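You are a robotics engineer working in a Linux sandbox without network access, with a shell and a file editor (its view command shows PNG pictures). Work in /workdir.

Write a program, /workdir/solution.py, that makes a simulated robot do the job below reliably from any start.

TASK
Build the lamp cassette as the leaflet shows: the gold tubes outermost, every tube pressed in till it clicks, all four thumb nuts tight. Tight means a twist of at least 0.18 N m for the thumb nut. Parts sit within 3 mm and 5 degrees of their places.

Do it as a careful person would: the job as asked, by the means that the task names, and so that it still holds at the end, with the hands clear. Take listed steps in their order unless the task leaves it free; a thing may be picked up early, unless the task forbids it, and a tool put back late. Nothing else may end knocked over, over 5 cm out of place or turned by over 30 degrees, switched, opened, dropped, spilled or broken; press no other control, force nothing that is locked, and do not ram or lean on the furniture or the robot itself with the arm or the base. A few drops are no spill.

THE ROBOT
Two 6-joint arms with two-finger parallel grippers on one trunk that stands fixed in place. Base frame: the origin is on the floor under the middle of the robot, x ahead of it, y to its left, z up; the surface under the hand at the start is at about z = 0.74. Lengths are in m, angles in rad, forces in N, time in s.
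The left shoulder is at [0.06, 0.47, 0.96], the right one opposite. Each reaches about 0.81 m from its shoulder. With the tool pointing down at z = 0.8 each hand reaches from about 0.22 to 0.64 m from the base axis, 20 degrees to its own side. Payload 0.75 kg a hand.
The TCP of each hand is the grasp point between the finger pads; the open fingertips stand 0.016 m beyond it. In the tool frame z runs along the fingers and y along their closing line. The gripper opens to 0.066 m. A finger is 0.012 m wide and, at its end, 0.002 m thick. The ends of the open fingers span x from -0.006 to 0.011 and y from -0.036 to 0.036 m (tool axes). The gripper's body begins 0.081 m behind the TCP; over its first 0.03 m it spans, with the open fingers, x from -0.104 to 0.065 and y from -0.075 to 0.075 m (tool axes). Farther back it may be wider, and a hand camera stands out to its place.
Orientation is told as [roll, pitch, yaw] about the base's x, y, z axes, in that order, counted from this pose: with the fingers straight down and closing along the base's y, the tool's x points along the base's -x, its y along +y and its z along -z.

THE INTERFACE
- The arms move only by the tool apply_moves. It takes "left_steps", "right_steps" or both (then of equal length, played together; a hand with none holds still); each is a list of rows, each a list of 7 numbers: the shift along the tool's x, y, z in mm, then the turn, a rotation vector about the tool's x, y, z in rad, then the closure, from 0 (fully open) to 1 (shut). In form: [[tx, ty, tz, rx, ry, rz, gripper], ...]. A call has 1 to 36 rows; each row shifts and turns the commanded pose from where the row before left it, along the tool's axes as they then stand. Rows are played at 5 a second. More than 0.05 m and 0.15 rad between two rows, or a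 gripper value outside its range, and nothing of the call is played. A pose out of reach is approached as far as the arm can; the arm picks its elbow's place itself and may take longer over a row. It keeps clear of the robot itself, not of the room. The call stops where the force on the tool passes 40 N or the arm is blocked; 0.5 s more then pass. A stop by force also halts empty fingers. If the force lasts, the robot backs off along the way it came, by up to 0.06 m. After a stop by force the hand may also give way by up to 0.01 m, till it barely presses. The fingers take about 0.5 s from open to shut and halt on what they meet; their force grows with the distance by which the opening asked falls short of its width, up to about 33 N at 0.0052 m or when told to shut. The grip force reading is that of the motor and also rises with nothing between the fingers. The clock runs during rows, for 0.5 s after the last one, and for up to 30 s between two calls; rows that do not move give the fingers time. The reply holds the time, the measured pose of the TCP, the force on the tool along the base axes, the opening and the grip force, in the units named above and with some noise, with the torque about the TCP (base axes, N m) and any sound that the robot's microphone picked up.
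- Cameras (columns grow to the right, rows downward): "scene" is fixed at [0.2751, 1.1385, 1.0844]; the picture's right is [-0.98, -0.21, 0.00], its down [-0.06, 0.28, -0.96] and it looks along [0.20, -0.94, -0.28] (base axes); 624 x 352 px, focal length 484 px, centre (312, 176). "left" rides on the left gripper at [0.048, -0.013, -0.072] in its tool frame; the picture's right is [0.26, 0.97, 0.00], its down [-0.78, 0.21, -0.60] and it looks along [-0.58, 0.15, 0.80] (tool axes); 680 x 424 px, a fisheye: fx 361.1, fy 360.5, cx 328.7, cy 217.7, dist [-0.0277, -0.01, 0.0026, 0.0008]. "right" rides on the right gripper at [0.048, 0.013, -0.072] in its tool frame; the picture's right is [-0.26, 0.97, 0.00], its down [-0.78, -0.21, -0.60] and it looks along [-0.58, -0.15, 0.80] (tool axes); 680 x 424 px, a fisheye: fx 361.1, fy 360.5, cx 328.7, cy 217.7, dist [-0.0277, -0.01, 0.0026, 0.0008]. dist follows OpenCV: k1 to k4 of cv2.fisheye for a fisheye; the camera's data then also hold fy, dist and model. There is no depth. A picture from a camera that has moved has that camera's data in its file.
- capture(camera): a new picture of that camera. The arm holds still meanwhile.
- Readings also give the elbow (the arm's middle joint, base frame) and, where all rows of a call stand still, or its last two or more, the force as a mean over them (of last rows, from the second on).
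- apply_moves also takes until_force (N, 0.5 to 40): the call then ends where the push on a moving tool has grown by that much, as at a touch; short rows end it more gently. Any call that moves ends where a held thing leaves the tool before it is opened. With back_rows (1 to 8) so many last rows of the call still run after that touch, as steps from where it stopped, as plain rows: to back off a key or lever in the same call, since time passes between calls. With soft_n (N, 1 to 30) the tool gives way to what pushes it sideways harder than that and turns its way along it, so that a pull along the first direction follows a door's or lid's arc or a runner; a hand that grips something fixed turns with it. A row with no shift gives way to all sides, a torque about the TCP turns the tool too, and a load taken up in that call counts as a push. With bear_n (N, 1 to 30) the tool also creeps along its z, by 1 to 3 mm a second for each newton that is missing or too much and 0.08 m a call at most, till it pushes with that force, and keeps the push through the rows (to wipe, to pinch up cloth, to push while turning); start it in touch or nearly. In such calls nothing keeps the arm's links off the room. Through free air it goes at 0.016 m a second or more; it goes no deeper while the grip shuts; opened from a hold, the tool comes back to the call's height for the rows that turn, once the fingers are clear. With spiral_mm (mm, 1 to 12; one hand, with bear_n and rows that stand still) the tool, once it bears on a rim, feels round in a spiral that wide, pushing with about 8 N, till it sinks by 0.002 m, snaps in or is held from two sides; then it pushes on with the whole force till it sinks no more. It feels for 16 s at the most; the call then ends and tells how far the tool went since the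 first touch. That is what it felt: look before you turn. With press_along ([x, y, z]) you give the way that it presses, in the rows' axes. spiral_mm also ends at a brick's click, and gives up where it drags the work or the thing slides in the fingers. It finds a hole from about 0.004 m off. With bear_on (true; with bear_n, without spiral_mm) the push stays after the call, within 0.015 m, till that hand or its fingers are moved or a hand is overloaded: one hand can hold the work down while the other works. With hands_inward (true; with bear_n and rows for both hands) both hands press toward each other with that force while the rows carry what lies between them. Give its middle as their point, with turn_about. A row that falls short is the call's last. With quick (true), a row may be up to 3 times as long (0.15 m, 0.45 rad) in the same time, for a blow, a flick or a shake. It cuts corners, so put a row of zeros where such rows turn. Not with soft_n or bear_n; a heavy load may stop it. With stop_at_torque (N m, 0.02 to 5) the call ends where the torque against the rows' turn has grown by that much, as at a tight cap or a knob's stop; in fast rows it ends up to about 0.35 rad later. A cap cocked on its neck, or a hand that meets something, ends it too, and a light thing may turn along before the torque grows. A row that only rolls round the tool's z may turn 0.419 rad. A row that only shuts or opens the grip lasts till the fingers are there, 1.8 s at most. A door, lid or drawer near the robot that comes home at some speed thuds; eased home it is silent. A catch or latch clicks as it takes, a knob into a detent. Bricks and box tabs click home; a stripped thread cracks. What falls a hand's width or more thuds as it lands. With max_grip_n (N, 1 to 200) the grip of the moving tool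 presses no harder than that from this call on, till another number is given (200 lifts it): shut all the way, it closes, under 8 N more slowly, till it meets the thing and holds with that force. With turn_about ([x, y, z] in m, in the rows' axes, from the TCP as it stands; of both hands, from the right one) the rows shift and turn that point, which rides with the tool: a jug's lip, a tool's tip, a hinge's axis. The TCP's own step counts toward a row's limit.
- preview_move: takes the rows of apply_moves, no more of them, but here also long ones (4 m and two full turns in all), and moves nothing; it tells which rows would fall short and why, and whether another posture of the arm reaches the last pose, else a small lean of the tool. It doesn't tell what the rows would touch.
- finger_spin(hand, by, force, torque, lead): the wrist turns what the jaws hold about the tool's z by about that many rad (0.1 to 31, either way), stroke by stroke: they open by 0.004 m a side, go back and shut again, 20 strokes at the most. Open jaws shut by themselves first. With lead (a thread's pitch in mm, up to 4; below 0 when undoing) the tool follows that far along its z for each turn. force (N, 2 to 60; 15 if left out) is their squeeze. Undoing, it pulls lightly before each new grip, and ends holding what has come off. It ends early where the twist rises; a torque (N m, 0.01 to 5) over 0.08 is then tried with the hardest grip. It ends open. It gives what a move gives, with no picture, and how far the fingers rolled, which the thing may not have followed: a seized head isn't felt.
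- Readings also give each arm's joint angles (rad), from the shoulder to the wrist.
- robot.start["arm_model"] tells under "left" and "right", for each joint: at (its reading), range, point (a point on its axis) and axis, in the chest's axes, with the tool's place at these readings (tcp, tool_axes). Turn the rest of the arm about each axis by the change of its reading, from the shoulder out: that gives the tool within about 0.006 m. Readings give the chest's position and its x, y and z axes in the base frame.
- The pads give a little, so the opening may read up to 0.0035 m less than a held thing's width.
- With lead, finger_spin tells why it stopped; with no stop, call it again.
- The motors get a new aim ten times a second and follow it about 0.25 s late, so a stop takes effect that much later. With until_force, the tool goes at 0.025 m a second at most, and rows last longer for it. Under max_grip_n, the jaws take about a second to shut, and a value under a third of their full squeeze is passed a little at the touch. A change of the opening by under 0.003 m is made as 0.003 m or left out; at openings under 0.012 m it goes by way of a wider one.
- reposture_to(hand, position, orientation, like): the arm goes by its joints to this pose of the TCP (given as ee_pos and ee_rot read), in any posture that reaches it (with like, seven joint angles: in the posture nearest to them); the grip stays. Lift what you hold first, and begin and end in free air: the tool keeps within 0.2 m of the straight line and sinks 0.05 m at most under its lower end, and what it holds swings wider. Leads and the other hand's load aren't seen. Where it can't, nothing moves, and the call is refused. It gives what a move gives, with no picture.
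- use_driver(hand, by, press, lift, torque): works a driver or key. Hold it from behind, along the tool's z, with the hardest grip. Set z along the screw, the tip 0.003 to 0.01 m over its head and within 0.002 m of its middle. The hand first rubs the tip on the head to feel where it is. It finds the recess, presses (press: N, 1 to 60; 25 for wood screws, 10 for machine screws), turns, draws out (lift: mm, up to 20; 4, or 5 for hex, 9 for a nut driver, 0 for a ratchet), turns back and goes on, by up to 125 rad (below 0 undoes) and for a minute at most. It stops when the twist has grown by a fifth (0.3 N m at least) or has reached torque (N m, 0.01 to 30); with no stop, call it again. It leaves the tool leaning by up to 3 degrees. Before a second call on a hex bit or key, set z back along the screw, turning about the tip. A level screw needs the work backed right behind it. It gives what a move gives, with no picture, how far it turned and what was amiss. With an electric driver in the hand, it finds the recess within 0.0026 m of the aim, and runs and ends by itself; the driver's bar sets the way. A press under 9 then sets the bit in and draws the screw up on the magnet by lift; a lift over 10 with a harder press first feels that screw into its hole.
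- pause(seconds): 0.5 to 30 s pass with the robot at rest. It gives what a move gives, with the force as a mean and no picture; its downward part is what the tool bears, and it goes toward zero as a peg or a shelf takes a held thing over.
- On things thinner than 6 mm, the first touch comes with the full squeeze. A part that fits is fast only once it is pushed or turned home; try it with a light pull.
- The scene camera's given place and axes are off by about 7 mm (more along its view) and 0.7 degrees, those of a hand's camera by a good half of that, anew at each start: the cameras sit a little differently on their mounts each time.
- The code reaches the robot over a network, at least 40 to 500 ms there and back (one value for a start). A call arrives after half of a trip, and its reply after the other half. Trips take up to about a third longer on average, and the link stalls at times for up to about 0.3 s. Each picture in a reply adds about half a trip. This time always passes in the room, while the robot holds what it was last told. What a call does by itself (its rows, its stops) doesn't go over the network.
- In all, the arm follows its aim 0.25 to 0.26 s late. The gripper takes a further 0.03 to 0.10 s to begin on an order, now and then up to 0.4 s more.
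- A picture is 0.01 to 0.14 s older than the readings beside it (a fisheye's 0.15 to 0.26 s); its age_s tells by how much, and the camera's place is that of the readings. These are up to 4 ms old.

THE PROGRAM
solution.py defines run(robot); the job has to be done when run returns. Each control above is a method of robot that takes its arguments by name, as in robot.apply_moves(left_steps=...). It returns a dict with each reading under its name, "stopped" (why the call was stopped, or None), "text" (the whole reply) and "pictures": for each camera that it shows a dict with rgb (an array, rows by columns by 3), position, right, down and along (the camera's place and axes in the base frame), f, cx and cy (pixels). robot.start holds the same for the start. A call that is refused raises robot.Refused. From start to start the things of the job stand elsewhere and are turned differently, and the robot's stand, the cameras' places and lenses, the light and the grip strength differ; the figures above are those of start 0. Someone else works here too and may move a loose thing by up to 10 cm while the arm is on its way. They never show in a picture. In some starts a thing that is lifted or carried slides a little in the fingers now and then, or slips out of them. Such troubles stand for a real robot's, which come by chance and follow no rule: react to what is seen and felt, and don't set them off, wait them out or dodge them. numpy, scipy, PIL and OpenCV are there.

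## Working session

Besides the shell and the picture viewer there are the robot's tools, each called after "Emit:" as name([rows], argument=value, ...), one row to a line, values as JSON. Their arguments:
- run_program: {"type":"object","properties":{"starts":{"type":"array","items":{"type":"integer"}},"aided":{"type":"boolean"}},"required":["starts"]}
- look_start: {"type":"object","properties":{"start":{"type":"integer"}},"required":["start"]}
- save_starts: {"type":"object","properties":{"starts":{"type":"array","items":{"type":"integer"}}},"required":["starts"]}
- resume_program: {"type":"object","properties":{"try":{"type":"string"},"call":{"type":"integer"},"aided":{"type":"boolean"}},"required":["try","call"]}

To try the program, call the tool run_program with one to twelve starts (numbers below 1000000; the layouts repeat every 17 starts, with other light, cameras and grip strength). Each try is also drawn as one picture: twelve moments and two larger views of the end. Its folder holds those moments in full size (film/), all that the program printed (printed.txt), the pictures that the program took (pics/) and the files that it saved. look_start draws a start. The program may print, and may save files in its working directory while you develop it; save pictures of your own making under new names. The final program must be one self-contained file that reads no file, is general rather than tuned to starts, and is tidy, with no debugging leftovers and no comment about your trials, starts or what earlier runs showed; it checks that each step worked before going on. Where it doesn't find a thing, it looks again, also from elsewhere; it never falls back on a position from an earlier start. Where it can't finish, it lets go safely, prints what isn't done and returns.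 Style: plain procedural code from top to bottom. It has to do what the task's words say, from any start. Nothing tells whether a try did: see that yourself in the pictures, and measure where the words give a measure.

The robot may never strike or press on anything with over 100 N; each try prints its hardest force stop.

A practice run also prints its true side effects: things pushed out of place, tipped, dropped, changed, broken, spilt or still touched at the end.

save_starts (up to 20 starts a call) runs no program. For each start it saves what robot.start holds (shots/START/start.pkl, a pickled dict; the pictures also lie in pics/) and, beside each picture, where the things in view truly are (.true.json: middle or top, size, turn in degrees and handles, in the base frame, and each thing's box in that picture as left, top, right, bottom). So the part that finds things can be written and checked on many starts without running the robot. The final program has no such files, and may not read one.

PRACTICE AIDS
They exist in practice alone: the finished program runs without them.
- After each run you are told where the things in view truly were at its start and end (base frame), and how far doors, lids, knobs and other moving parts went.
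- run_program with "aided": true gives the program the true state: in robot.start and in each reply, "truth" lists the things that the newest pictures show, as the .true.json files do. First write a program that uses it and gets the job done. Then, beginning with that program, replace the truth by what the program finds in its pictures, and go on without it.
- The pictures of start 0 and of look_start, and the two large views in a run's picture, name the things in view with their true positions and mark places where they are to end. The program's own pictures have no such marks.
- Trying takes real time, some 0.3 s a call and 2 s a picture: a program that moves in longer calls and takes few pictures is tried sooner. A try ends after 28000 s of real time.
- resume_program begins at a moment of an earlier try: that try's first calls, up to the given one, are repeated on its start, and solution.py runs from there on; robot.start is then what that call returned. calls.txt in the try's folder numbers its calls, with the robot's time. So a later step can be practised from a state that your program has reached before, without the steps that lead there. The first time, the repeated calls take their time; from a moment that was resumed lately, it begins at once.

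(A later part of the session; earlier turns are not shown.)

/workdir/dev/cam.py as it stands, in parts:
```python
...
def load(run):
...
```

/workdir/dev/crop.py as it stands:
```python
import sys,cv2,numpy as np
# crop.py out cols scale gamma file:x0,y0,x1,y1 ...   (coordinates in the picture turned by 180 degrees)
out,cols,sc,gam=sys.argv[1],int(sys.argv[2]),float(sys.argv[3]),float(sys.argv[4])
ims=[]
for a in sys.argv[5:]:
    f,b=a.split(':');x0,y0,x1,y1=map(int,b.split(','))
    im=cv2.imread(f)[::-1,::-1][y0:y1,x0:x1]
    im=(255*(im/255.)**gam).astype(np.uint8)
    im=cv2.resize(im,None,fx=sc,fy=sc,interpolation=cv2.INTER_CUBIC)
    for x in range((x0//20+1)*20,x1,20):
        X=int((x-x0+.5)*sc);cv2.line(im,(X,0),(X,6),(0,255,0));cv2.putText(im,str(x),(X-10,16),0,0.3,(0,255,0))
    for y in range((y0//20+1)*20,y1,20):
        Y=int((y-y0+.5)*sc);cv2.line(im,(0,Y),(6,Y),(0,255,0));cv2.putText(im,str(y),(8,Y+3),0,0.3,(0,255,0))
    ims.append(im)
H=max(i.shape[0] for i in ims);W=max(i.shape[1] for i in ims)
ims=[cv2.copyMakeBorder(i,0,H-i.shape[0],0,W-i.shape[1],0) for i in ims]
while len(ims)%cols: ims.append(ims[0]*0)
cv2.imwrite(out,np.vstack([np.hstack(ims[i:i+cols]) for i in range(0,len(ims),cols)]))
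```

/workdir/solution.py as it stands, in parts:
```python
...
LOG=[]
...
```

View /workdir/v/s1.png

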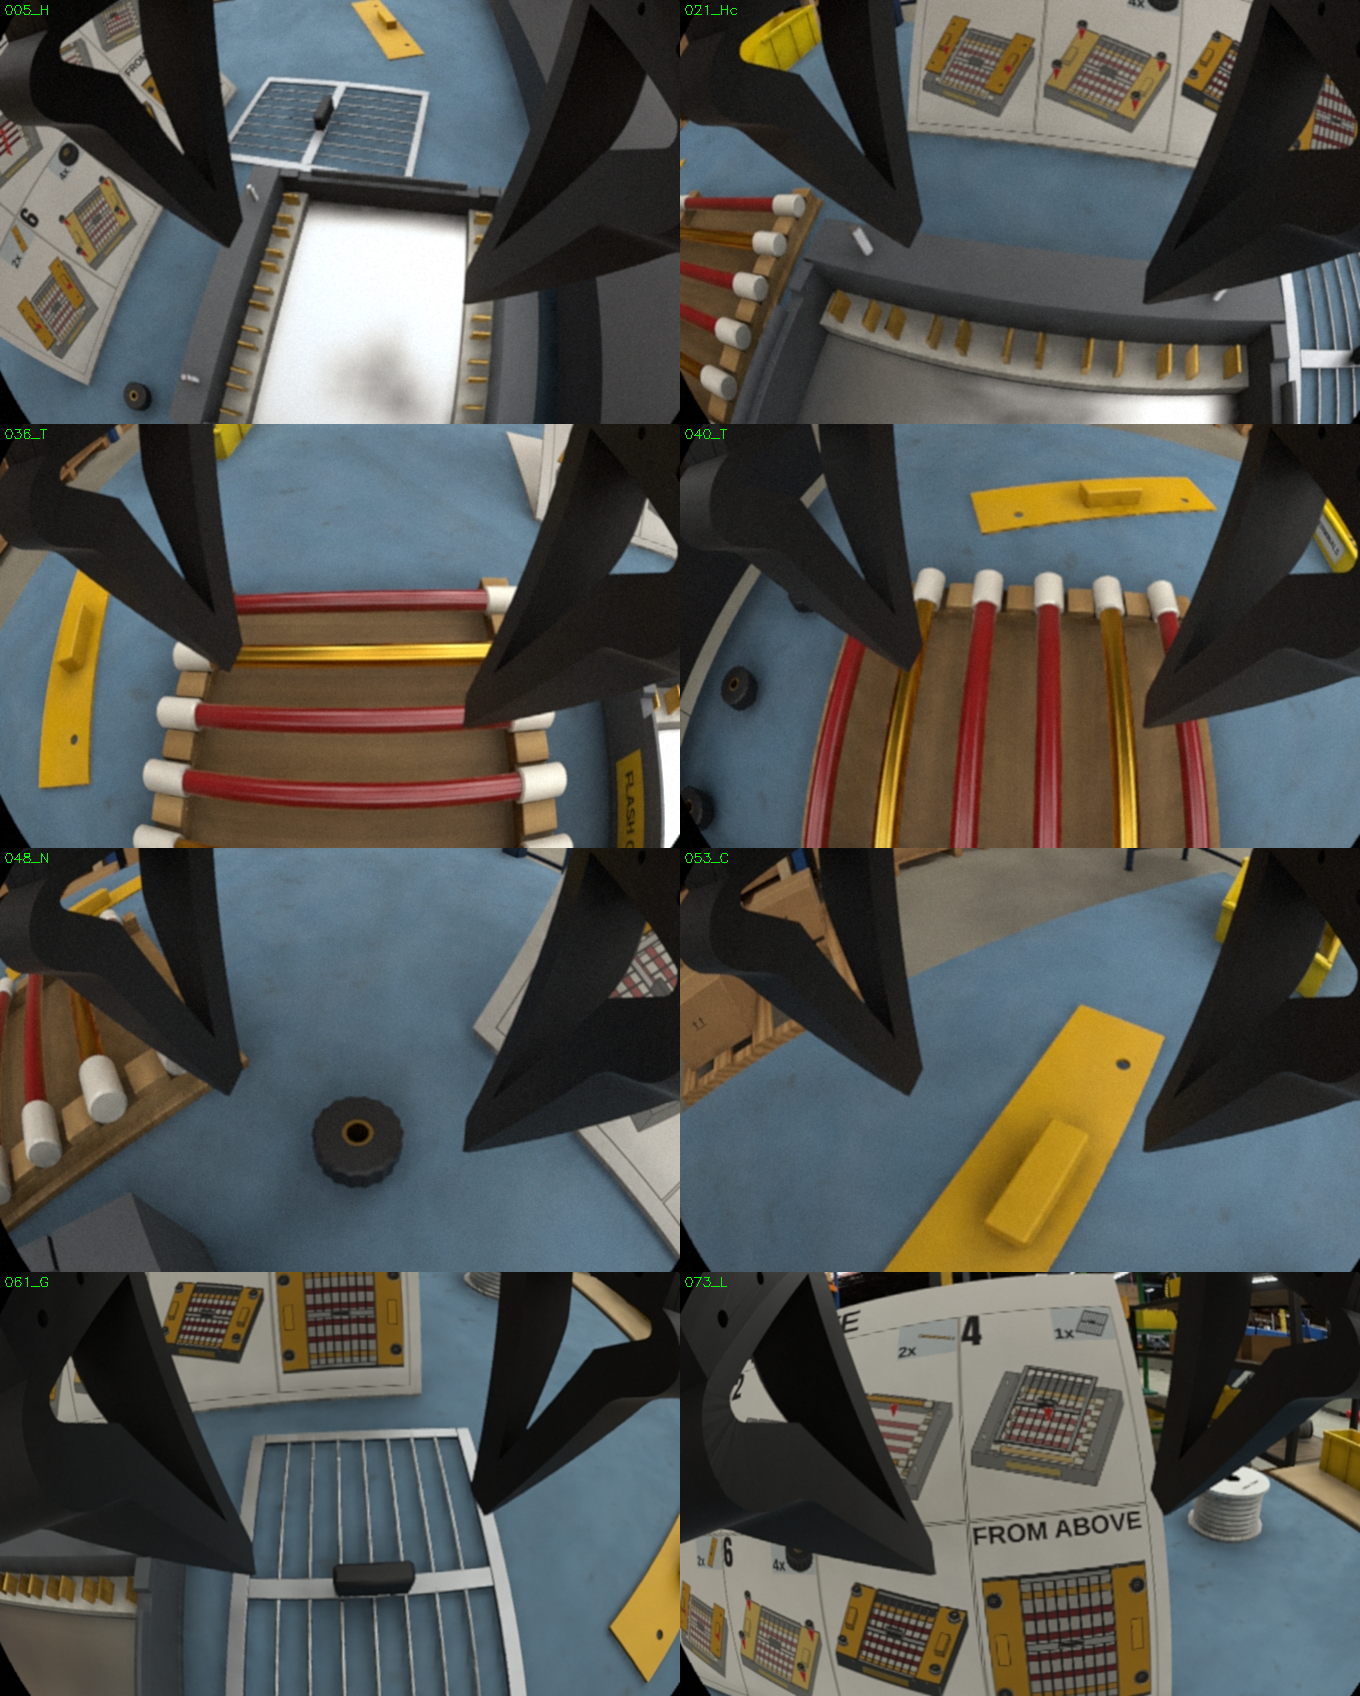

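```bash
cd /workdir; python3 -c "
import pickle,numpy as np
d=pickle.load(open('shots/3/start.pkl','rb'))
for h in ('left','right'):
    for k,v in d['arm_model'][h].items(): print(h,k,v)
print({k:v for k,v in d['pictures']['left'].items() if k!='rgb'})
print(d['text'][:1500])
print(d.keys())
"; cat dev/t4.py; cat runs/006_start4/solution.py | tail -40
```

```text
left at [0.35151, -0.2152, 0.0, 1.89159, -0.00157, 1.47585, 0.34959]
left range [[-3.05433, 3.05433], [-1.81514, 1.22173], [0.0, 0.0], [0.03491, 3.10669], [-3.05433, 3.05433], [-1.8326, 2.19911], [-3.05433, 3.05433]]
left point [[0.06, 0.47, -0.0481], [0.06, 0.47, 0.0], [0.06, 0.47, 0.0], [0.0545, 0.472, 0.3058], [0.2412, 0.4036, 0.2847], [0.3346, 0.3693, 0.2742], [0.3336, 0.3699, 0.1694]]
left axis [[0.0, 0.0, -1.0], [0.3443, 0.9389, 0.0], [0.0, 0.0, 0.0], [0.3443, 0.9389, 0.0], [-0.9336, 0.3424, 0.1054], [0.3444, 0.9388, 0.0015], [0.0094, -0.0051, 0.9999]]
left slides [False, False, False, False, False, False, False]
left tcp [0.3327, 0.3703, 0.0744]
left tool_axes [[-1.0, 0.0012, 0.0086], [0.0013, 1.0, 0.0051], [-0.0086, 0.0051, -1.0]]
right at [1.02887, 1.02521, 0.0, 0.22829, 0.0014, 1.90625, 1.02678]
right range [[-3.05433, 3.05433], [-1.81514, 1.22173], [0.0, 0.0], [0.03491, 3.10669], [-3.05433, 3.05433], [-1.8326, 2.19911], [-3.05433, 3.05433]]
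right point [[0.06, -0.47, -0.048], [0.06, -0.47, 0.0], [0.06, -0.47, 0.0], [0.2082, -0.2238, 0.1048], [0.3062, -0.061, 0.1672], [0.3552, 0.0203, 0.1984], [0.3541, 0.0188, 0.0937]]
right axis [[0.0, 0.0, 1.0], [-0.8567, 0.5158, 0.0], [0.0, 0.0, 0.0], [-0.8567, 0.5158, 0.0], [0.49, 0.8139, 0.3121], [-0.8569, 0.5154, 0.0013], [-0.0104, -0.0149, -0.9998]]
right slides [False, False, False, False, False, False, False]
right tcp [0.3532, 0.0174, -0.0013]
right tool_axes [[-1.0, -0.0016, 0.0097], [-0.0018, 0.9999, -0.0148], [-0.0096, -0.0149, -0.9998]]
{'position': array([0.2847, 0.3566, 1.1076]), 'right': array([-0.2535,  0.9673,  0.0091]), 'down': array([0.7814, 0.1993, 0.5913]), 'along': array([ 0.5702,  0.157 , -0.8064]), 'f': 361.1, 'cx': 328.7, 'cy': 217.7, 'fy': 360.5, 'dist': array([-0.0277, -0.01  ,  0.0026,  0.0008]), 'model': 'fisheye', 'age_s': 0.218}
time: 0.0
left_ee_pos: [0.3327, 0.3703, 1.0344]
left_ee_rot: [0.005, 0.009, -0.002]
left_ft_force: [-0.4, 0.3, -0.2]
left_torque: [-0.02, 0.01, 0.02]
left_grip_width: 0.066
left_finger_force: 0.1
left_joint angles: [0.351, -0.215, 0.0, 1.892, -0.002, 1.477, 0.349]
left_elbow: [0.0539, 0.4722, 1.2658]
right_ee_pos: [0.3534, 0.0174, 0.9587]
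right_ee_rot: [-0.016, 0.011, 0.002]
right_ft_force: [1.8, 2.5, 0.5]
right_torque: [-0.27, 0.18, -0.01]
right_grip_width: 0.066
right_finger_force: 0.1
right_joint angles: [1.03, 1.025, 0.0, 0.229, 0.002, 1.906, 1.026]
right_elbow: [0.2081, -0.2242, 1.0649]
chest position: [0.0, 0.0001, 0.9601]
chest axes: [[1.0, 0.0, 0.0], [0.0, 1.0, 0.0], [0.0, 0.0, 1.0]]
dict_keys(['stopped', 'text', 'time', 'left_ee_pos', 'left_ee_rot', 'left_ft_force', 'left_torque', 'left_grip_width', 'left_finger_force', 'left_joint angles', 'left_elbow', 'right_ee_pos', 'right_ee_rot', 'right_ft_force', 'right_torque', 'right_grip_width', 'right_finger_force', 'right_joint angles', 'right_elbow', 'chest position', 'chest axes', 'pictures', 'arm_model'])
import sys; sys.path.insert(0,'dev')
from kin import *
import pickle
np.set_printoptions(precision=4,suppress=True,linewidth=200)
L=pickle.load(open(f'runs/{sys.argv[1]}/log.pkl','rb'))
h='left'
A=make_arm(L[0][1],h)
qp=None
for t,r,c in L[2:]:
    if h+'_ee_pos' not in r: continue
    q=np.array(r[h+'_joint angles'])[J6]
    q,_=ik(A,np.array(r[h+'_ee_pos']),rpy2R(r[h+'_ee_rot']),q)
    qc,e=ik(A,c[h][0],c[h][1],q)
    if qp is None: qp=qc; q0=qc
    p,R,J,P,W=fk(A,q,True)
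    F=np.array(r[h+'_ft_force']);T=np.array(r[h+'_torque'])
    tau=np.r_[np.cross(W[:3],P[4]-P[:3])@F,W[3:]@T]
    f=lambda a,s='%5.0f':' '.join(s%x for x in a)
    print(t.ljust(6),'qc',f((qc-q0)[:3]*1000),' err',f((q-qc)*1000,'%5.1f'),' tau',f(tau[:3],'%5.2f'),' p',f((p-L[2][2][h][0])*1000,'%5.1f'))
    qp=qc
    S[h]=[p.copy(),R.copy(),g]
    return rows
def go(h,p,rpy,g=None,tag='',still=0,**k):
    R=rpy2R(rpy) if np.ndim(rpy)==1 else rpy
    p=np.array(p,float)
    rows=rows_to(h,p,R,g,**{a:k.pop(a) for a in('step','turn') if a in k})
    if rows is None:
        print(tag,'UNREACHABLE',p,R2rpy(R)); return None
    rows+=[[0,0,0,0,0,0,rows[-1][6]]]*still
    for i in range(0,len(rows),36):
        r=note(S['robot'].apply_moves(**{h+'_steps':rows[i:i+36]},**k),tag)
    pm,Rm=pose(h)
    print(tag,'t',r['time'],'cmd',np.round(p,4),'err',np.round((pm-p)*1000,1),np.round(np.degrees(R2rv(Rm@R.T)),2),'F',r[h+'_ft_force'],'w',r[h+'_grip_width'],r['stopped'],extra(r))
    return r
def extra(r):
    return [l for l in r['text'].split('\n') if not l.startswith(('time','left_','right_','chest','left joints allow','right joints allow'))]
def cap(c,tag=''):
    r=S['robot'].capture(camera=c); LOG.append((tag,r,{h:[np.copy(x) for x in S[h]] for h in('left','right')})); return r
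def dump(n='log.pkl'):
    pickle.dump(LOG,open(n,'wb'))
def look(h,pt,dist,yaw,pitch,roll=0,tag='',zmin=0.83):
    """Put the point at the given distance on the camera's ray a little above the fingertips."""
    R=rpy2R([roll,pitch,yaw]); s=-1 if h=='left' else 1
    c=np.array([0.048,0.013*s,-0.072]); d=np.array([-0.33,-0.09*s,0.94])
    p=np.array(pt)-R@(c+d*dist)
    if p[2]<zmin: print('low',p); return
    if go(h,p,R,tag=tag,still=2): cap(h,tag)
def tr():
    r=cap('scene')
    print([(t['name'],t['centre'],t['yaw']) for t in r['truth'] if 'housing' in t['name']])
def run(robot):
    init(robot)
    go('right',[0.30,-0.35,1.0],[0,0,0])
    go('left',[0.44,0.17,0.9],[0,0,0],1)
    go('left',[0.44,0.17,0.785],[0,0,0],1,still=2); tr()
    for x in np.arange(0.42,0.29,-0.02):
        go('left',[x,0.17,0.785],[0,0,0],1,step=0.005); tr()
    go('left',[0.35,0.17,0.785],[0,0,0],1)
    go('left',[0.35,0.17,0.95],[0,0,0],1)
    dump()
```

```bash
cd /workdir; cat > dev/k2.py <<'EOF'
import cv2
import numpy as np
from scipy.spatial.transform import Rotation
import pickle
np.set_printoptions(precision=2,suppress=True,linewidth=200)
HANDS=('left','right')
def turn(v): return cv2.Rodrigues(np.asarray(v,float))[0]
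def rotvec(R): return Rotation.from_matrix(R[:3,:3]).as_rotvec()
def frame(p=(0,0,0),R=None):
    T=np.eye(4);T[:3,3]=p
    if R is not None: T[:3,:3]=R
    return T
def rz(a): return turn([0,0,a])
def ry(a): return turn([0,a,0])
DOWN=np.diag([-1.,1,-1])
def rpy(r): return Rotation.from_euler('xyz',r).as_matrix()@DOWN
UP,FORE,HAND,KINK=0.3058,0.3,0.1998,0.1958
SH={'left':np.array([0.06,0.47,0.96]),'right':np.array([0.06,-0.47,0.96])}
def fk(h,q):
    R1=rz(q[0]);R2=R1@ry(q[1]+KINK);R3=R1@ry(q[1]+q[2]);R=R3@rz(q[3])@ry(q[4])@rz(q[5])
    return frame(SH[h]+UP*R2[:,2]+FORE*R3[:,2]+HAND*R[:,2],R)
def ik(h,T):
    w=T[:3,3]-HAND*T[:3,2]-SH[h];d=min(np.linalg.norm(w),UP+FORE-1e-9)
    a=np.arctan2(w[1],w[0]);f=np.arctan2(np.hypot(*w[:2]),w[2])
    al=np.arccos((UP*UP+d*d-FORE*FORE)/(2*UP*d));be=np.arccos((FORE*FORE+d*d-UP*UP)/(2*FORE*d))
    M=(rz(a)@ry(f+be)).T@T[:3,:3]
    return np.array([a,f-al-KINK,al+be+KINK,np.arctan2(M[1,2],M[0,2]),np.arccos(M[2,2]),np.arctan2(M[2,1],-M[2,0])])
def readpose(r,h): return frame(r[h+'_ee_pos'],rpy(r[h+'_ee_rot']))
def readq(r,h):
    s=-1 if h=='left' else 1
    return np.array(r[h+'_joint angles'])[[0,1,3,4,5,6]]*[s,1,1,s,1,s]
S={};LOG=[]
def init(robot):
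    S['robot']=robot;S['r']=robot.start
    for h in HANDS:
        S[h]=ik(h,frame(np.array(robot.start[h+'_ee_pos'])+[0,0,0.004],DOWN)); S['g'+h]=0.
    LOG.append(('start',robot.start,None))
def play(h,q,g=None,still=0,tag='',n=None,**k):
    q0=S[h];g=S['g'+h] if g is None else g
    n=n or 1
    while True:
        T=[fk(h,q0+(q-q0)*i/n) for i in range(n+1)]
        rows=np.array([np.r_[(np.linalg.inv(a)@b)[:3,3]*1000,rotvec(np.linalg.inv(a)@b),g] for a,b in zip(T,T[1:])])
        if np.linalg.norm(rows[:,:3],axis=1).max()<45 and np.linalg.norm(rows[:,3:6],axis=1).max()<0.14: break
        n+=1
    rows=rows.tolist()+[[0]*6+[g]]*still
    for i in range(0,len(rows),36):
        r=S['robot'].apply_moves(**{h+'_steps':rows[i:i+36]},**k)
    S[h]=np.array(q);S['g'+h]=g;S['r']=r
    LOG.append((tag,r,(h,np.array(q),g)))
    e=[l for l in r['text'].split('\n') if not l.startswith(('time','left_','right_','chest','left joints allow','right joints allow'))]
    if e or r['stopped']: print(tag,r['stopped'],e)
    return r
def cap(c,tag=''):
    r=S['robot'].capture(camera=c);LOG.append((tag,r,None));return r
def dump(): pickle.dump(LOG,open('log.pkl','wb'))
EOF
python3 - <<'EOF'
import sys; sys.path.insert(0,'dev')
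from k2 import *
L=pickle.load(open('runs/004_start15/log.pkl','rb'))
E=[]
for e in L:
    r=e[1]
    if 'left_ee_pos' not in r: continue
    for h in HANDS:
        q=readq(r,h);T=readpose(r,h)
        E.append(np.r_[(fk(h,q)-T)[:3,3]*1000,(ik(h,T)-q)*1000])
E=np.array(E);print(E[::2].mean(0),E[::2].std(0));print(E[1::2].mean(0),np.median(np.abs(E[1::2]),0))
EOF
cat dev/k2.py > solution.py; cat >> solution.py <<'EOF'
def run(robot):
    init(robot)
    rng=np.random.default_rng(1)
    play('right',ik('right',frame([0.33,-0.3,1.0],DOWN)))
    for h,p in(('left',[0.35,0.35,0.87]),('left',[0.47,0.2,0.87]),('left',[0.5,0.08,0.87]),('right',[0.4,-0.1,0.87])):
        if h=='right': play('left',ik('left',frame([0.33,0.35,1.0],DOWN)))
        q0=ik(h,frame(p,DOWN));play(h,q0,tag='go')
        w=np.array([3,20,11,6,6,6])*1e-3
        d=np.ones(6);q=q0.copy()
        for i in range(60):
            flip=rng.random(6)<0.15
            off=(q-q0)/w
            flip|=(off*d>3)
            d=np.where(flip,-d,d)
            q=q+d*(flip*w*rng.uniform(0.8,2.2,6)+rng.choice([0,0.001,0.002,0.004,0.008],6))
            play(h,q,tag='step')
        for i in range(3): play(h,q,tag='wait',still=4)
    dump()
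EOF
```

```text
[-0.09  0.03 -0.08 -0.21 -0.01 -0.33  0.33 -0.13 -0.83] [0.26 0.31 0.28 0.77 0.83 1.05 1.16 1.11 1.09]
[ 0.02 -0.14 -0.06  0.69  0.07 -0.2  -0.27  0.08  1.14] [0.04 0.16 0.16 0.83 0.55 0.42 0.73 0.5  1.17]
```

Emit:
run_program(starts=[15,3], aided=true)

```text
start 15: the program ran to its end; ended at 280 s after 258 calls; force stops 0; side effects: none; picture: runs/007_start15/film.png
truly, at the start (base frame, m): cassette housing middle [0.325, 0.153, 0.771], turned 179.0 degrees; wire guard middle [0.407, -0.073, 0.753], turned 84.0 degrees; end cover middle [0.426, 0.629, 0.75], turned -66.0 degrees; end cover middle [0.363, -0.325, 0.75], turned -157.0 degrees; gold quartz tube middle [0.33, 0.402, 0.761], turned -84.0 degrees; ruby quartz tube middle [0.297, 0.398, 0.761], turned -84.0 degrees; ruby quartz tube middle [0.364, 0.406, 0.761], turned -84.0 degrees; ruby quartz tube middle [0.466, 0.417, 0.761], turned -84.0 degrees; ruby quartz tube middle [0.398, 0.409, 0.761], turned -84.0 degrees; gold quartz tube middle [0.432, 0.413, 0.761], turned -84.0 degrees; thumb nut middle [0.21, 0.402, 0.749], turned -114.0 degrees; thumb nut middle [0.23, 0.479, 0.749], turned -161.0 degrees; thumb nut middle [0.51, 0.266, 0.749], turned -135.0 degrees; thumb nut middle [0.203, 0.315, 0.749], turned 39.0 degrees; lamp cradle middle [0.383, 0.408, 0.749], turned -84.0 degrees; cassette leaflet middle [0.662, 0.065, 0.873], turned -95.0 degrees
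truly, at the end (base frame, m): cassette housing middle [0.325, 0.153, 0.771], turned 179.0 degrees; wire guard middle [0.407, -0.073, 0.753], turned 84.0 degrees; end cover middle [0.426, 0.629, 0.75], turned -66.0 degrees; end cover middle [0.363, -0.325, 0.75], turned -157.0 degrees; gold quartz tube middle [0.33, 0.402, 0.761], turned -84.0 degrees; ruby quartz tube middle [0.297, 0.398, 0.761], turned -84.0 degrees; ruby quartz tube middle [0.364, 0.406, 0.761], turned -84.0 degrees; ruby quartz tube middle [0.466, 0.417, 0.761], turned -84.0 degrees; ruby quartz tube middle [0.398, 0.409, 0.761], turned -84.0 degrees; gold quartz tube middle [0.432, 0.413, 0.761], turned -84.0 degrees; thumb nut middle [0.21, 0.402, 0.749], turned -114.0 degrees; thumb nut middle [0.23, 0.479, 0.749], turned -161.0 degrees; thumb nut middle [0.51, 0.266, 0.749], turned -135.0 degrees; thumb nut middle [0.203, 0.315, 0.749], turned 39.0 degrees; lamp cradle middle [0.383, 0.408, 0.749], turned -84.0 degrees; cassette leaflet middle [0.662, 0.065, 0.873], turned -95.0 degrees

start 3: the program ran to its end; ended at 259 s after 258 calls; force stops 0; side effects: none; picture: runs/007_start3/film.png
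truly, at the start (base frame, m): cassette housing middle [0.46, 0.1, 0.771], turned -90.0 degrees; wire guard middle [0.534, -0.183, 0.753], turned 8.0 degrees; end cover middle [0.529, 0.506, 0.75], turned -93.0 degrees; end cover middle [0.387, -0.359, 0.75], turned 87.0 degrees; gold quartz tube middle [0.413, 0.354, 0.761], turned -90.0 degrees; ruby quartz tube middle [0.379, 0.354, 0.761], turned -90.0 degrees; ruby quartz tube middle [0.447, 0.354, 0.761], turned -90.0 degrees; ruby quartz tube middle [0.549, 0.353, 0.761], turned -90.0 degrees; ruby quartz tube middle [0.481, 0.354, 0.761], turned -90.0 degrees; gold quartz tube middle [0.515, 0.353, 0.761], turned -90.0 degrees; thumb nut middle [0.309, 0.302, 0.749], turned -147.0 degrees; thumb nut middle [0.366, 0.566, 0.749], turned -167.0 degrees; thumb nut middle [0.366, 0.493, 0.749], turned 148.0 degrees; thumb nut middle [0.637, 0.094, 0.749], turned -39.0 degrees; lamp cradle middle [0.465, 0.354, 0.749], turned -90.0 degrees
truly, at the end (base frame, m): cassette housing middle [0.46, 0.1, 0.771], turned -90.0 degrees; wire guard middle [0.534, -0.183, 0.753], turned 8.0 degrees; end cover middle [0.529, 0.506, 0.75], turned -93.0 degrees; end cover middle [0.387, -0.359, 0.75], turned 87.0 degrees; gold quartz tube middle [0.413, 0.354, 0.761], turned -90.0 degrees; ruby quartz tube middle [0.379, 0.354, 0.761], turned -90.0 degrees; ruby quartz tube middle [0.447, 0.354, 0.761], turned -90.0 degrees; ruby quartz tube middle [0.549, 0.353, 0.761], turned -90.0 degrees; ruby quartz tube middle [0.481, 0.354, 0.761], turned -90.0 degrees; gold quartz tube middle [0.515, 0.353, 0.761], turned -90.0 degrees; thumb nut middle [0.309, 0.302, 0.749], turned -147.0 degrees; thumb nut middle [0.366,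 0.566, 0.749], turned -167.0 degrees; thumb nut middle [0.366, 0.493, 0.749], turned 148.0 degrees; thumb nut middle [0.637, 0.094, 0.749], turned -39.0 degrees; lamp cradle middle [0.465, 0.354, 0.749], turned -90.0 degrees; cassette leaflet middle [0.797, 0.108, 0.873], turned -92.0 degrees
```

```bash
cd /workdir; cat > dev/plot.py <<'EOF'
import cv2,numpy as np
def panel(series,W=440,H=200,title='',lines=True):
    im=np.full((H,W,3),255,np.uint8)
    X=np.concatenate([np.asarray(s[0],float) for s in series]);Y=np.concatenate([np.asarray(s[1],float) for s in series])
    x0,x1,y0,y1=X.min(),X.max()+1e-9,Y.min(),Y.max()+1e-9
    f=lambda x,y:(int(35+(x-x0)/(x1-x0)*(W-40)),int(H-15-(y-y0)/(y1-y0)*(H-30)))
    st=10**np.floor(np.log10((y1-y0)/2));st*=5 if (y1-y0)/st>12 else 2 if (y1-y0)/st>6 else 1
    for y in np.arange(np.ceil(y0/st)*st,y1,st):
        cv2.line(im,f(x0,y),f(x1,y),(220,220,220));cv2.putText(im,'%g'%round(y,6),(1,f(x0,y)[1]+3),0,0.33,(0,0,0))
    for (x,y),c in zip(series,[(200,0,0),(0,0,220),(0,150,0),(0,150,200),(150,0,150),(0,0,0)]):
        P=[f(a,b) for a,b in zip(x,y)]
        if lines: cv2.polylines(im,[np.array(P)],False,c,1,cv2.LINE_AA)
        for p in P: cv2.circle(im,p,2,c,-1)
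    cv2.putText(im,'%s   x %.3g..%.3g'%(title,x0,x1),(40,11),0,0.38,(0,0,0))
    return im
def grid(ims,cols,out):
    while len(ims)%cols: ims.append(ims[0]*0)
    cv2.imwrite(out,np.vstack([np.hstack(ims[i:i+cols]) for i in range(0,len(ims),cols)]))
EOF
cat > dev/f1.py <<'EOF'
import sys; sys.path.insert(0,'dev')
from k2 import *
from plot import *
ims=[]
for run in sys.argv[1:]:
  L=pickle.load(open(f'runs/{run}/log.pkl','rb'))
  seg=[]
  for t,r,c in L[1:]:
    if t=='go': seg.append([])
    if t in('go','step','wait'): seg[-1].append(np.r_[c[1],ik(c[0],readpose(r,c[0]))])
  for s in seg[:3]:
    s=np.array(s)*1000
    for j in (0,1,2,4):
        ims.append(panel([(s[:,j]-s[0,j],s[:,6+j]-s[:,j])],340,190,f'{run} j{j}'))
grid(ims,4,'v/a.png')
EOF
python3 dev/f1.py 007_start15 007_start3
```

```text
(no output)
```

View /workdir/v/a.png

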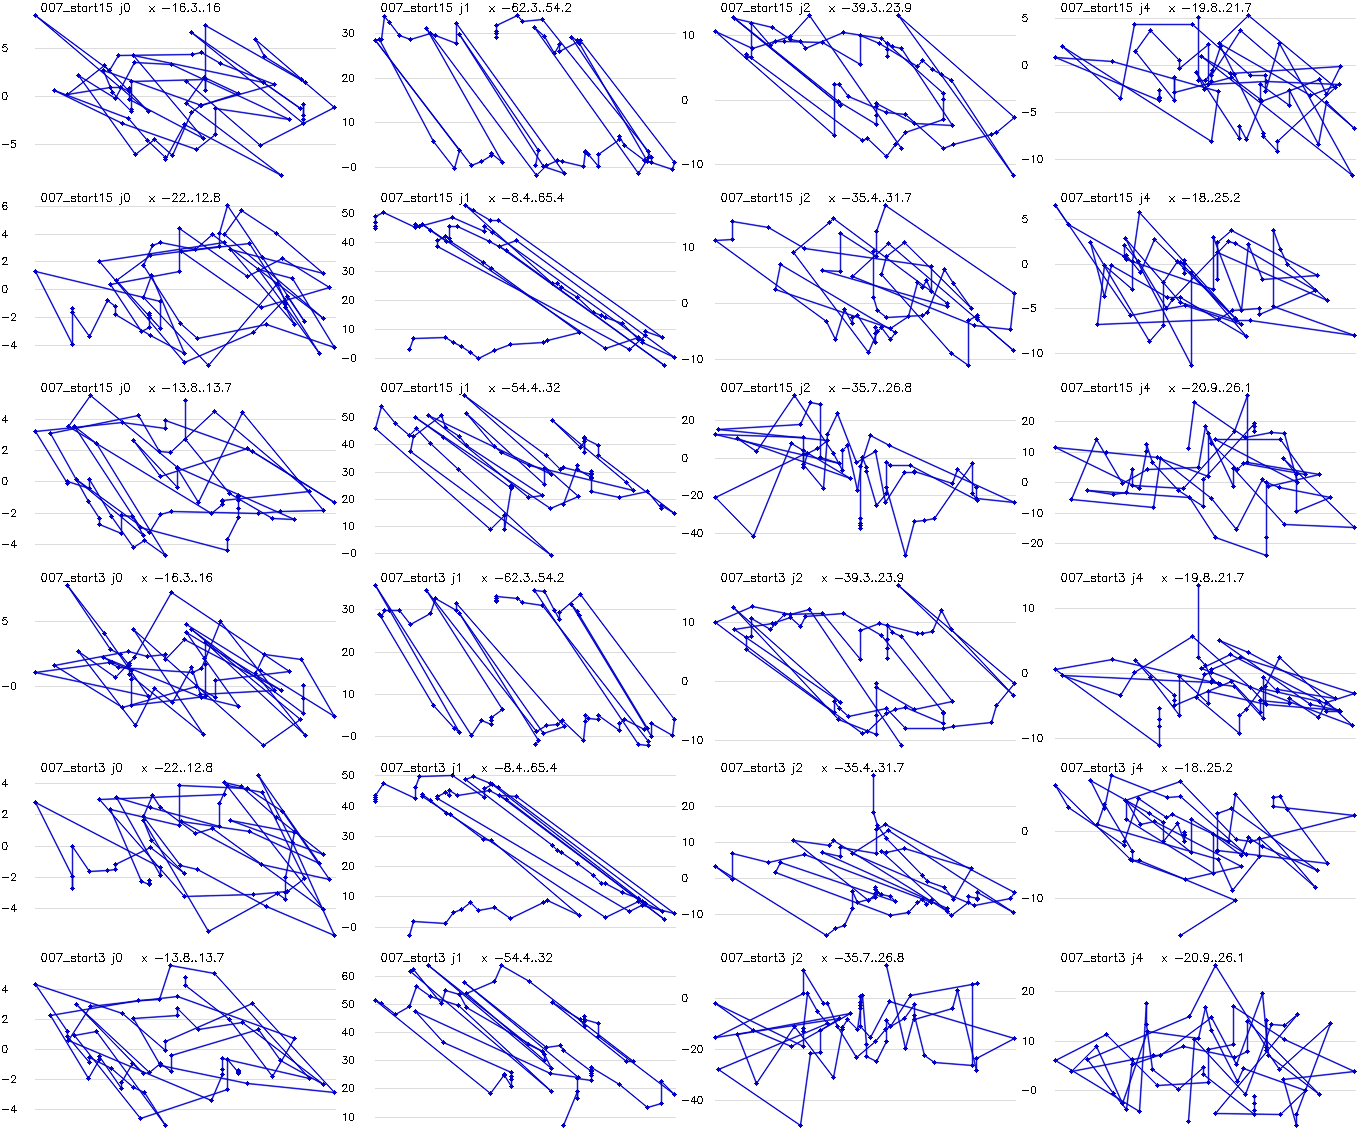

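```bash
cd /workdir; cat > dev/f2.py <<'EOF'
import sys; sys.path.insert(0,'dev')
from k2 import *
from plot import *
ims=[]
for run in sys.argv[1:]:
  L=pickle.load(open(f'runs/{run}/log.pkl','rb'))
  seg=[]
  for t,r,c in L[1:]:
    if t=='go': seg.append([])
    if t in('go','step','wait'):
        h=c[0];T=readpose(r,h);Tc=fk(h,c[1]);W=lambda T:T[:3,3]-HAND*T[:3,2]-SH[h]
        q=readq(r,h);F=np.array(r[h+'_ft_force']);M=np.array(r[h+'_torque'])
        u=W(T)/np.linalg.norm(W(T));t=np.cross([0,0,1],u)
        seg[-1].append(np.r_[(np.linalg.norm(W(T))-np.linalg.norm(W(Tc)))*1000,(W(T)-W(Tc))@t*1000,(T-Tc)[:3,3]@t*1000,F@t,rotvec(T[:3,:3]@Tc[:3,:3].T)*1000,q*1000,c[1]*1000,F@u])
  s=np.array(seg[2]);i=np.arange(len(s))
  ims.append(panel([(i,s[:,0]),(i,s[:,-1]/5)],680,220,'radial mm, F/5'))
  ims.append(panel([(i,s[:,1]),(i,s[:,3])],680,220,'tangential wrist mm, F'))
  s=np.array(seg[0])
  for j in (0,2,4,5):
    ims.append(panel([(i,s[:,7+j]-s[0,13+j]),(i,s[:,13+j]-s[0,13+j])],680,220,f'joint {j} read (blue) cmd (red)'))
grid(ims,2,'v/a.png')
EOF
python3 dev/f2.py 007_start15 007_start3
```

```text
(no output)
```

View /workdir/v/a.png

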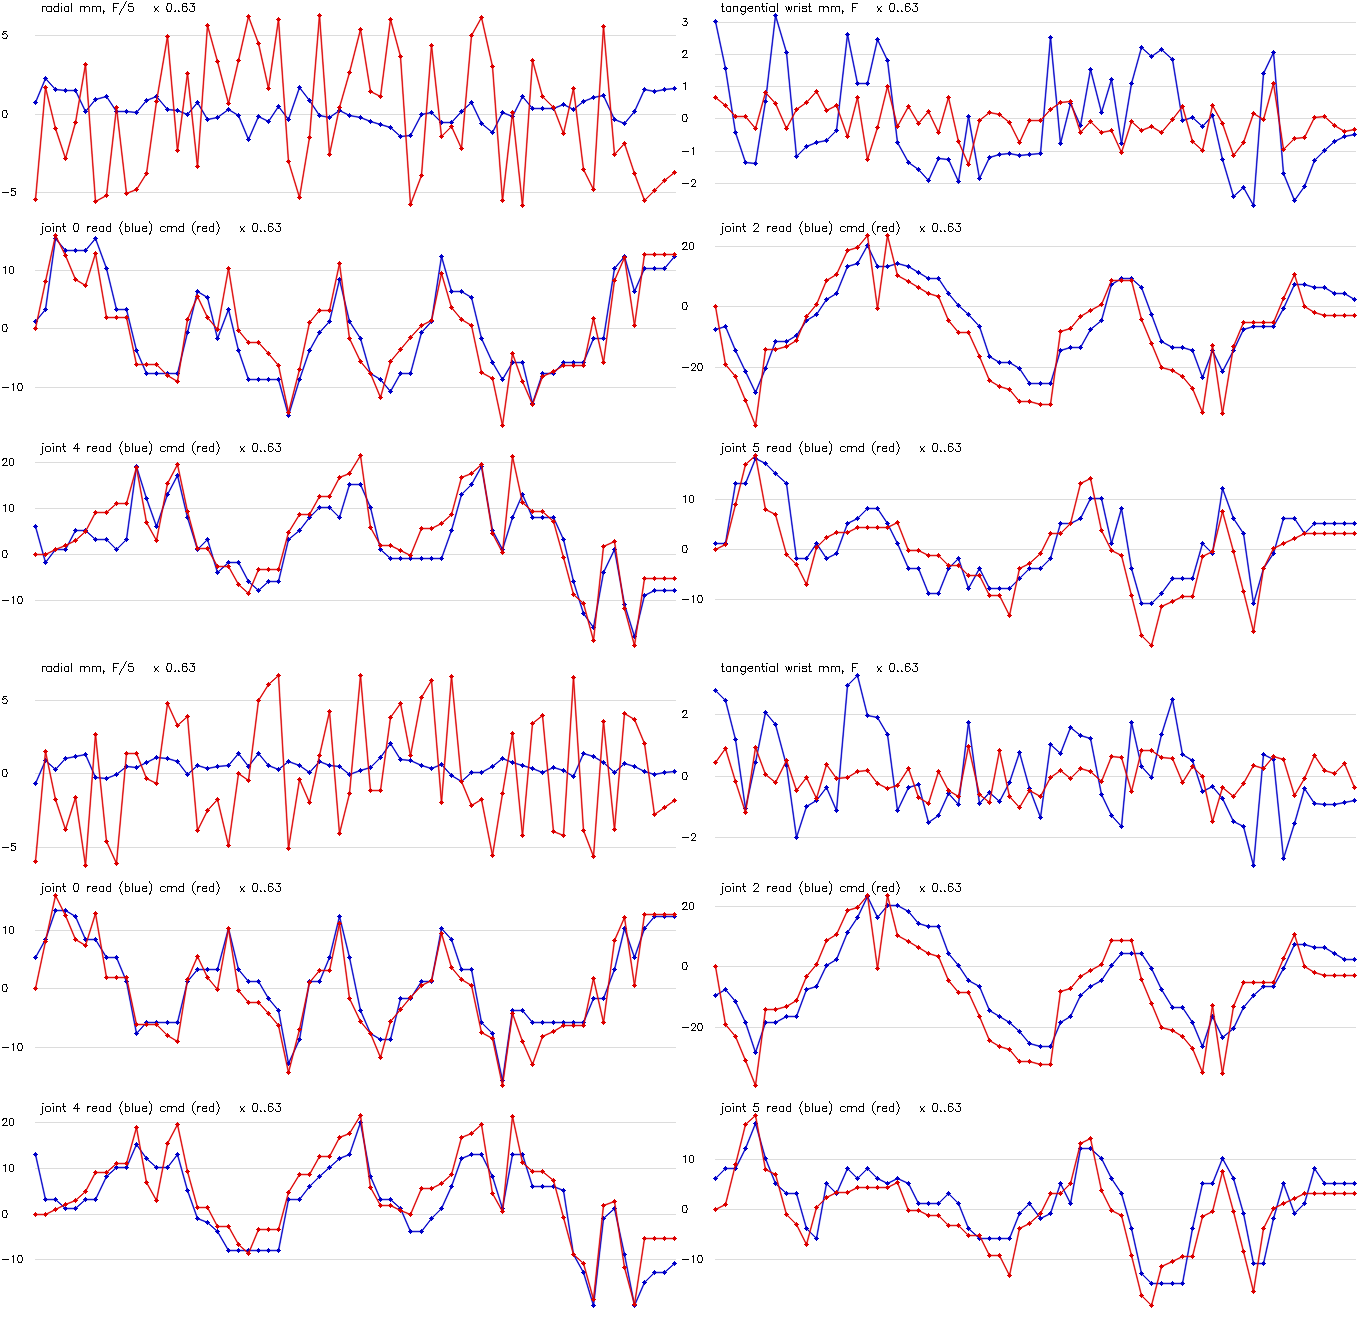

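```bash
cd /workdir; cat dev/k2.py > solution.py; cat >> solution.py <<'EOF'
def run(robot):
    init(robot)
    play('right',ik('right',frame([0.36,-0.40,0.86],rpy([0,0.3,0]))))
    play('left',ik('left',frame([0.56,0.56,0.82],rpy([0,0.2,0]))))
    for h in HANDS:
        for g in (0,0.25,0.5,0.62,0.75,0.85,1):
            r=play(h,S[h],g,still=5);cap(h,'F%s%d'%(h[0],r[h+'_grip_width']*1e4))
            print(h,g,r[h+'_grip_width'],r[h+'_finger_force'])
    play('left',ik('left',frame([0.5,0.5,1.0],DOWN)),0)
    play('right',ik('right',frame([0.36,-0.3,1.0],DOWN)),0)
    play('right',ik('right',frame([0.36,-0.12,0.99],rpy([0,-0.7,np.pi/2]))),0)
    for yaw in (0,-0.8,-1.57,-2.4,1.57):
        play('left',ik('left',frame([0.36,0.08,0.95],rpy([0,0,yaw]))),0,still=2);cap('right','B')
    dump()
EOF
cat > dev/ex.py <<'EOF'
import sys,pickle,cv2,os
run=sys.argv[1];os.makedirs(f'd/{run}',exist_ok=True)
L=pickle.load(open(f'runs/{run}/log.pkl','rb'));i=0
for e in L[1:]:
    for c,p in e[1].get('pictures',{}).items():
        cv2.imwrite(f'd/{run}/{i:03d}_{e[0]}.png',p['rgb'][:,:,::-1]);i+=1
print(sorted(os.listdir(f'd/{run}')))
EOF
```

```text
(no output)
```

Emit:
run_program(starts=[15], aided=true)

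```text
start 15: the program ran to its end; ended at 70 s after 43 calls; force stops 0; side effects: none; picture: runs/008_start15/film.png
truly, at the start (base frame, m): cassette housing middle [0.325, 0.153, 0.771], turned 179.0 degrees; wire guard middle [0.407, -0.073, 0.753], turned 84.0 degrees; end cover middle [0.426, 0.629, 0.75], turned -66.0 degrees; end cover middle [0.363, -0.325, 0.75], turned -157.0 degrees; gold quartz tube middle [0.33, 0.402, 0.761], turned -84.0 degrees; ruby quartz tube middle [0.297, 0.398, 0.761], turned -84.0 degrees; ruby quartz tube middle [0.364, 0.406, 0.761], turned -84.0 degrees; ruby quartz tube middle [0.466, 0.417, 0.761], turned -84.0 degrees; ruby quartz tube middle [0.398, 0.409, 0.761], turned -84.0 degrees; gold quartz tube middle [0.432, 0.413, 0.761], turned -84.0 degrees; thumb nut middle [0.21, 0.402, 0.749], turned -114.0 degrees; thumb nut middle [0.23, 0.479, 0.749], turned -161.0 degrees; thumb nut middle [0.51, 0.266, 0.749], turned -135.0 degrees; thumb nut middle [0.203, 0.315, 0.749], turned 39.0 degrees; lamp cradle middle [0.383, 0.408, 0.749], turned -84.0 degrees; cassette leaflet middle [0.662, 0.065, 0.873], turned -95.0 degrees
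truly, at the end (base frame, m): cassette housing middle [0.325, 0.153, 0.771], turned 179.0 degrees; wire guard middle [0.407, -0.073, 0.753], turned 84.0 degrees; end cover middle [0.426, 0.629, 0.75], turned -66.0 degrees; end cover middle [0.363, -0.325, 0.75], turned -157.0 degrees; gold quartz tube middle [0.33, 0.402, 0.761], turned -84.0 degrees; ruby quartz tube middle [0.297, 0.398, 0.761], turned -84.0 degrees; ruby quartz tube middle [0.364, 0.406, 0.761], turned -84.0 degrees; ruby quartz tube middle [0.466, 0.417, 0.761], turned -84.0 degrees; ruby quartz tube middle [0.398, 0.409, 0.761], turned -84.0 degrees; gold quartz tube middle [0.432, 0.413, 0.761], turned -84.0 degrees; thumb nut middle [0.21, 0.402, 0.749], turned -114.0 degrees; thumb nut middle [0.23, 0.479, 0.749], turned -161.0 degrees; thumb nut middle [0.51, 0.266, 0.749], turned -135.0 degrees; cassette leaflet middle [0.662, 0.065, 0.873], turned -95.0 degrees; lamp cradle middle [0.383, 0.408, 0.749], turned -84.0 degrees
left 0 0.0661 0.1
left 0.25 0.05 0.1
left 0.5 0.0329 0.0
left 0.62 0.025 0.0
left 0.75 0.016 0.1
left 0.85 0.0101 0.1
left 1 0.0 25.9
right 0 0.0661 0.0
right 0.25 0.05 0.2
right 0.5 0.0329 0.1
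right 0.62 0.025 0.0
right 0.75 0.0169 0.1
right 0.85 0.0101 0.1
right 1 0.0 25.6
```

```bash
cd /workdir; python3 dev/ex.py 008_start15; D=d/008_start15; python3 dev/crop.py v/a.png 2 1.0 0.5 $D/000_*:0,0,680,424 $D/002_*:0,0,680,424 $D/005_*:0,0,680,424 $D/014_*:0,0,680,424  $D/016_*:0,0,680,424 $D/018_*:0,0,680,424 2>&1 | tail -3; python3 dev/crop.py v/a.png 2 1.0 0.5 $(for i in 000 002 005 014 016 018; do echo $(ls $D/${i}_*):0,0,680,424; done)
```

```text
['000_Fl661.png', '001_Fl500.png', '002_Fl329.png', '003_Fl250.png', '004_Fl160.png', '005_Fl101.png', '006_Fl0.png', '007_Fr661.png', '008_Fr500.png', '009_Fr329.png', '010_Fr250.png', '011_Fr168.png', '012_Fr101.png', '013_Fr0.png', '014_B.png', '015_B.png', '016_B.png', '017_B.png', '018_B.png']
    im=cv2.imread(f)[::-1,::-1][y0:y1,x0:x1]
       ~~~~~~~~~~~~~^^^^^^^^^^^
TypeError: 'NoneType' object is not subscriptable
```

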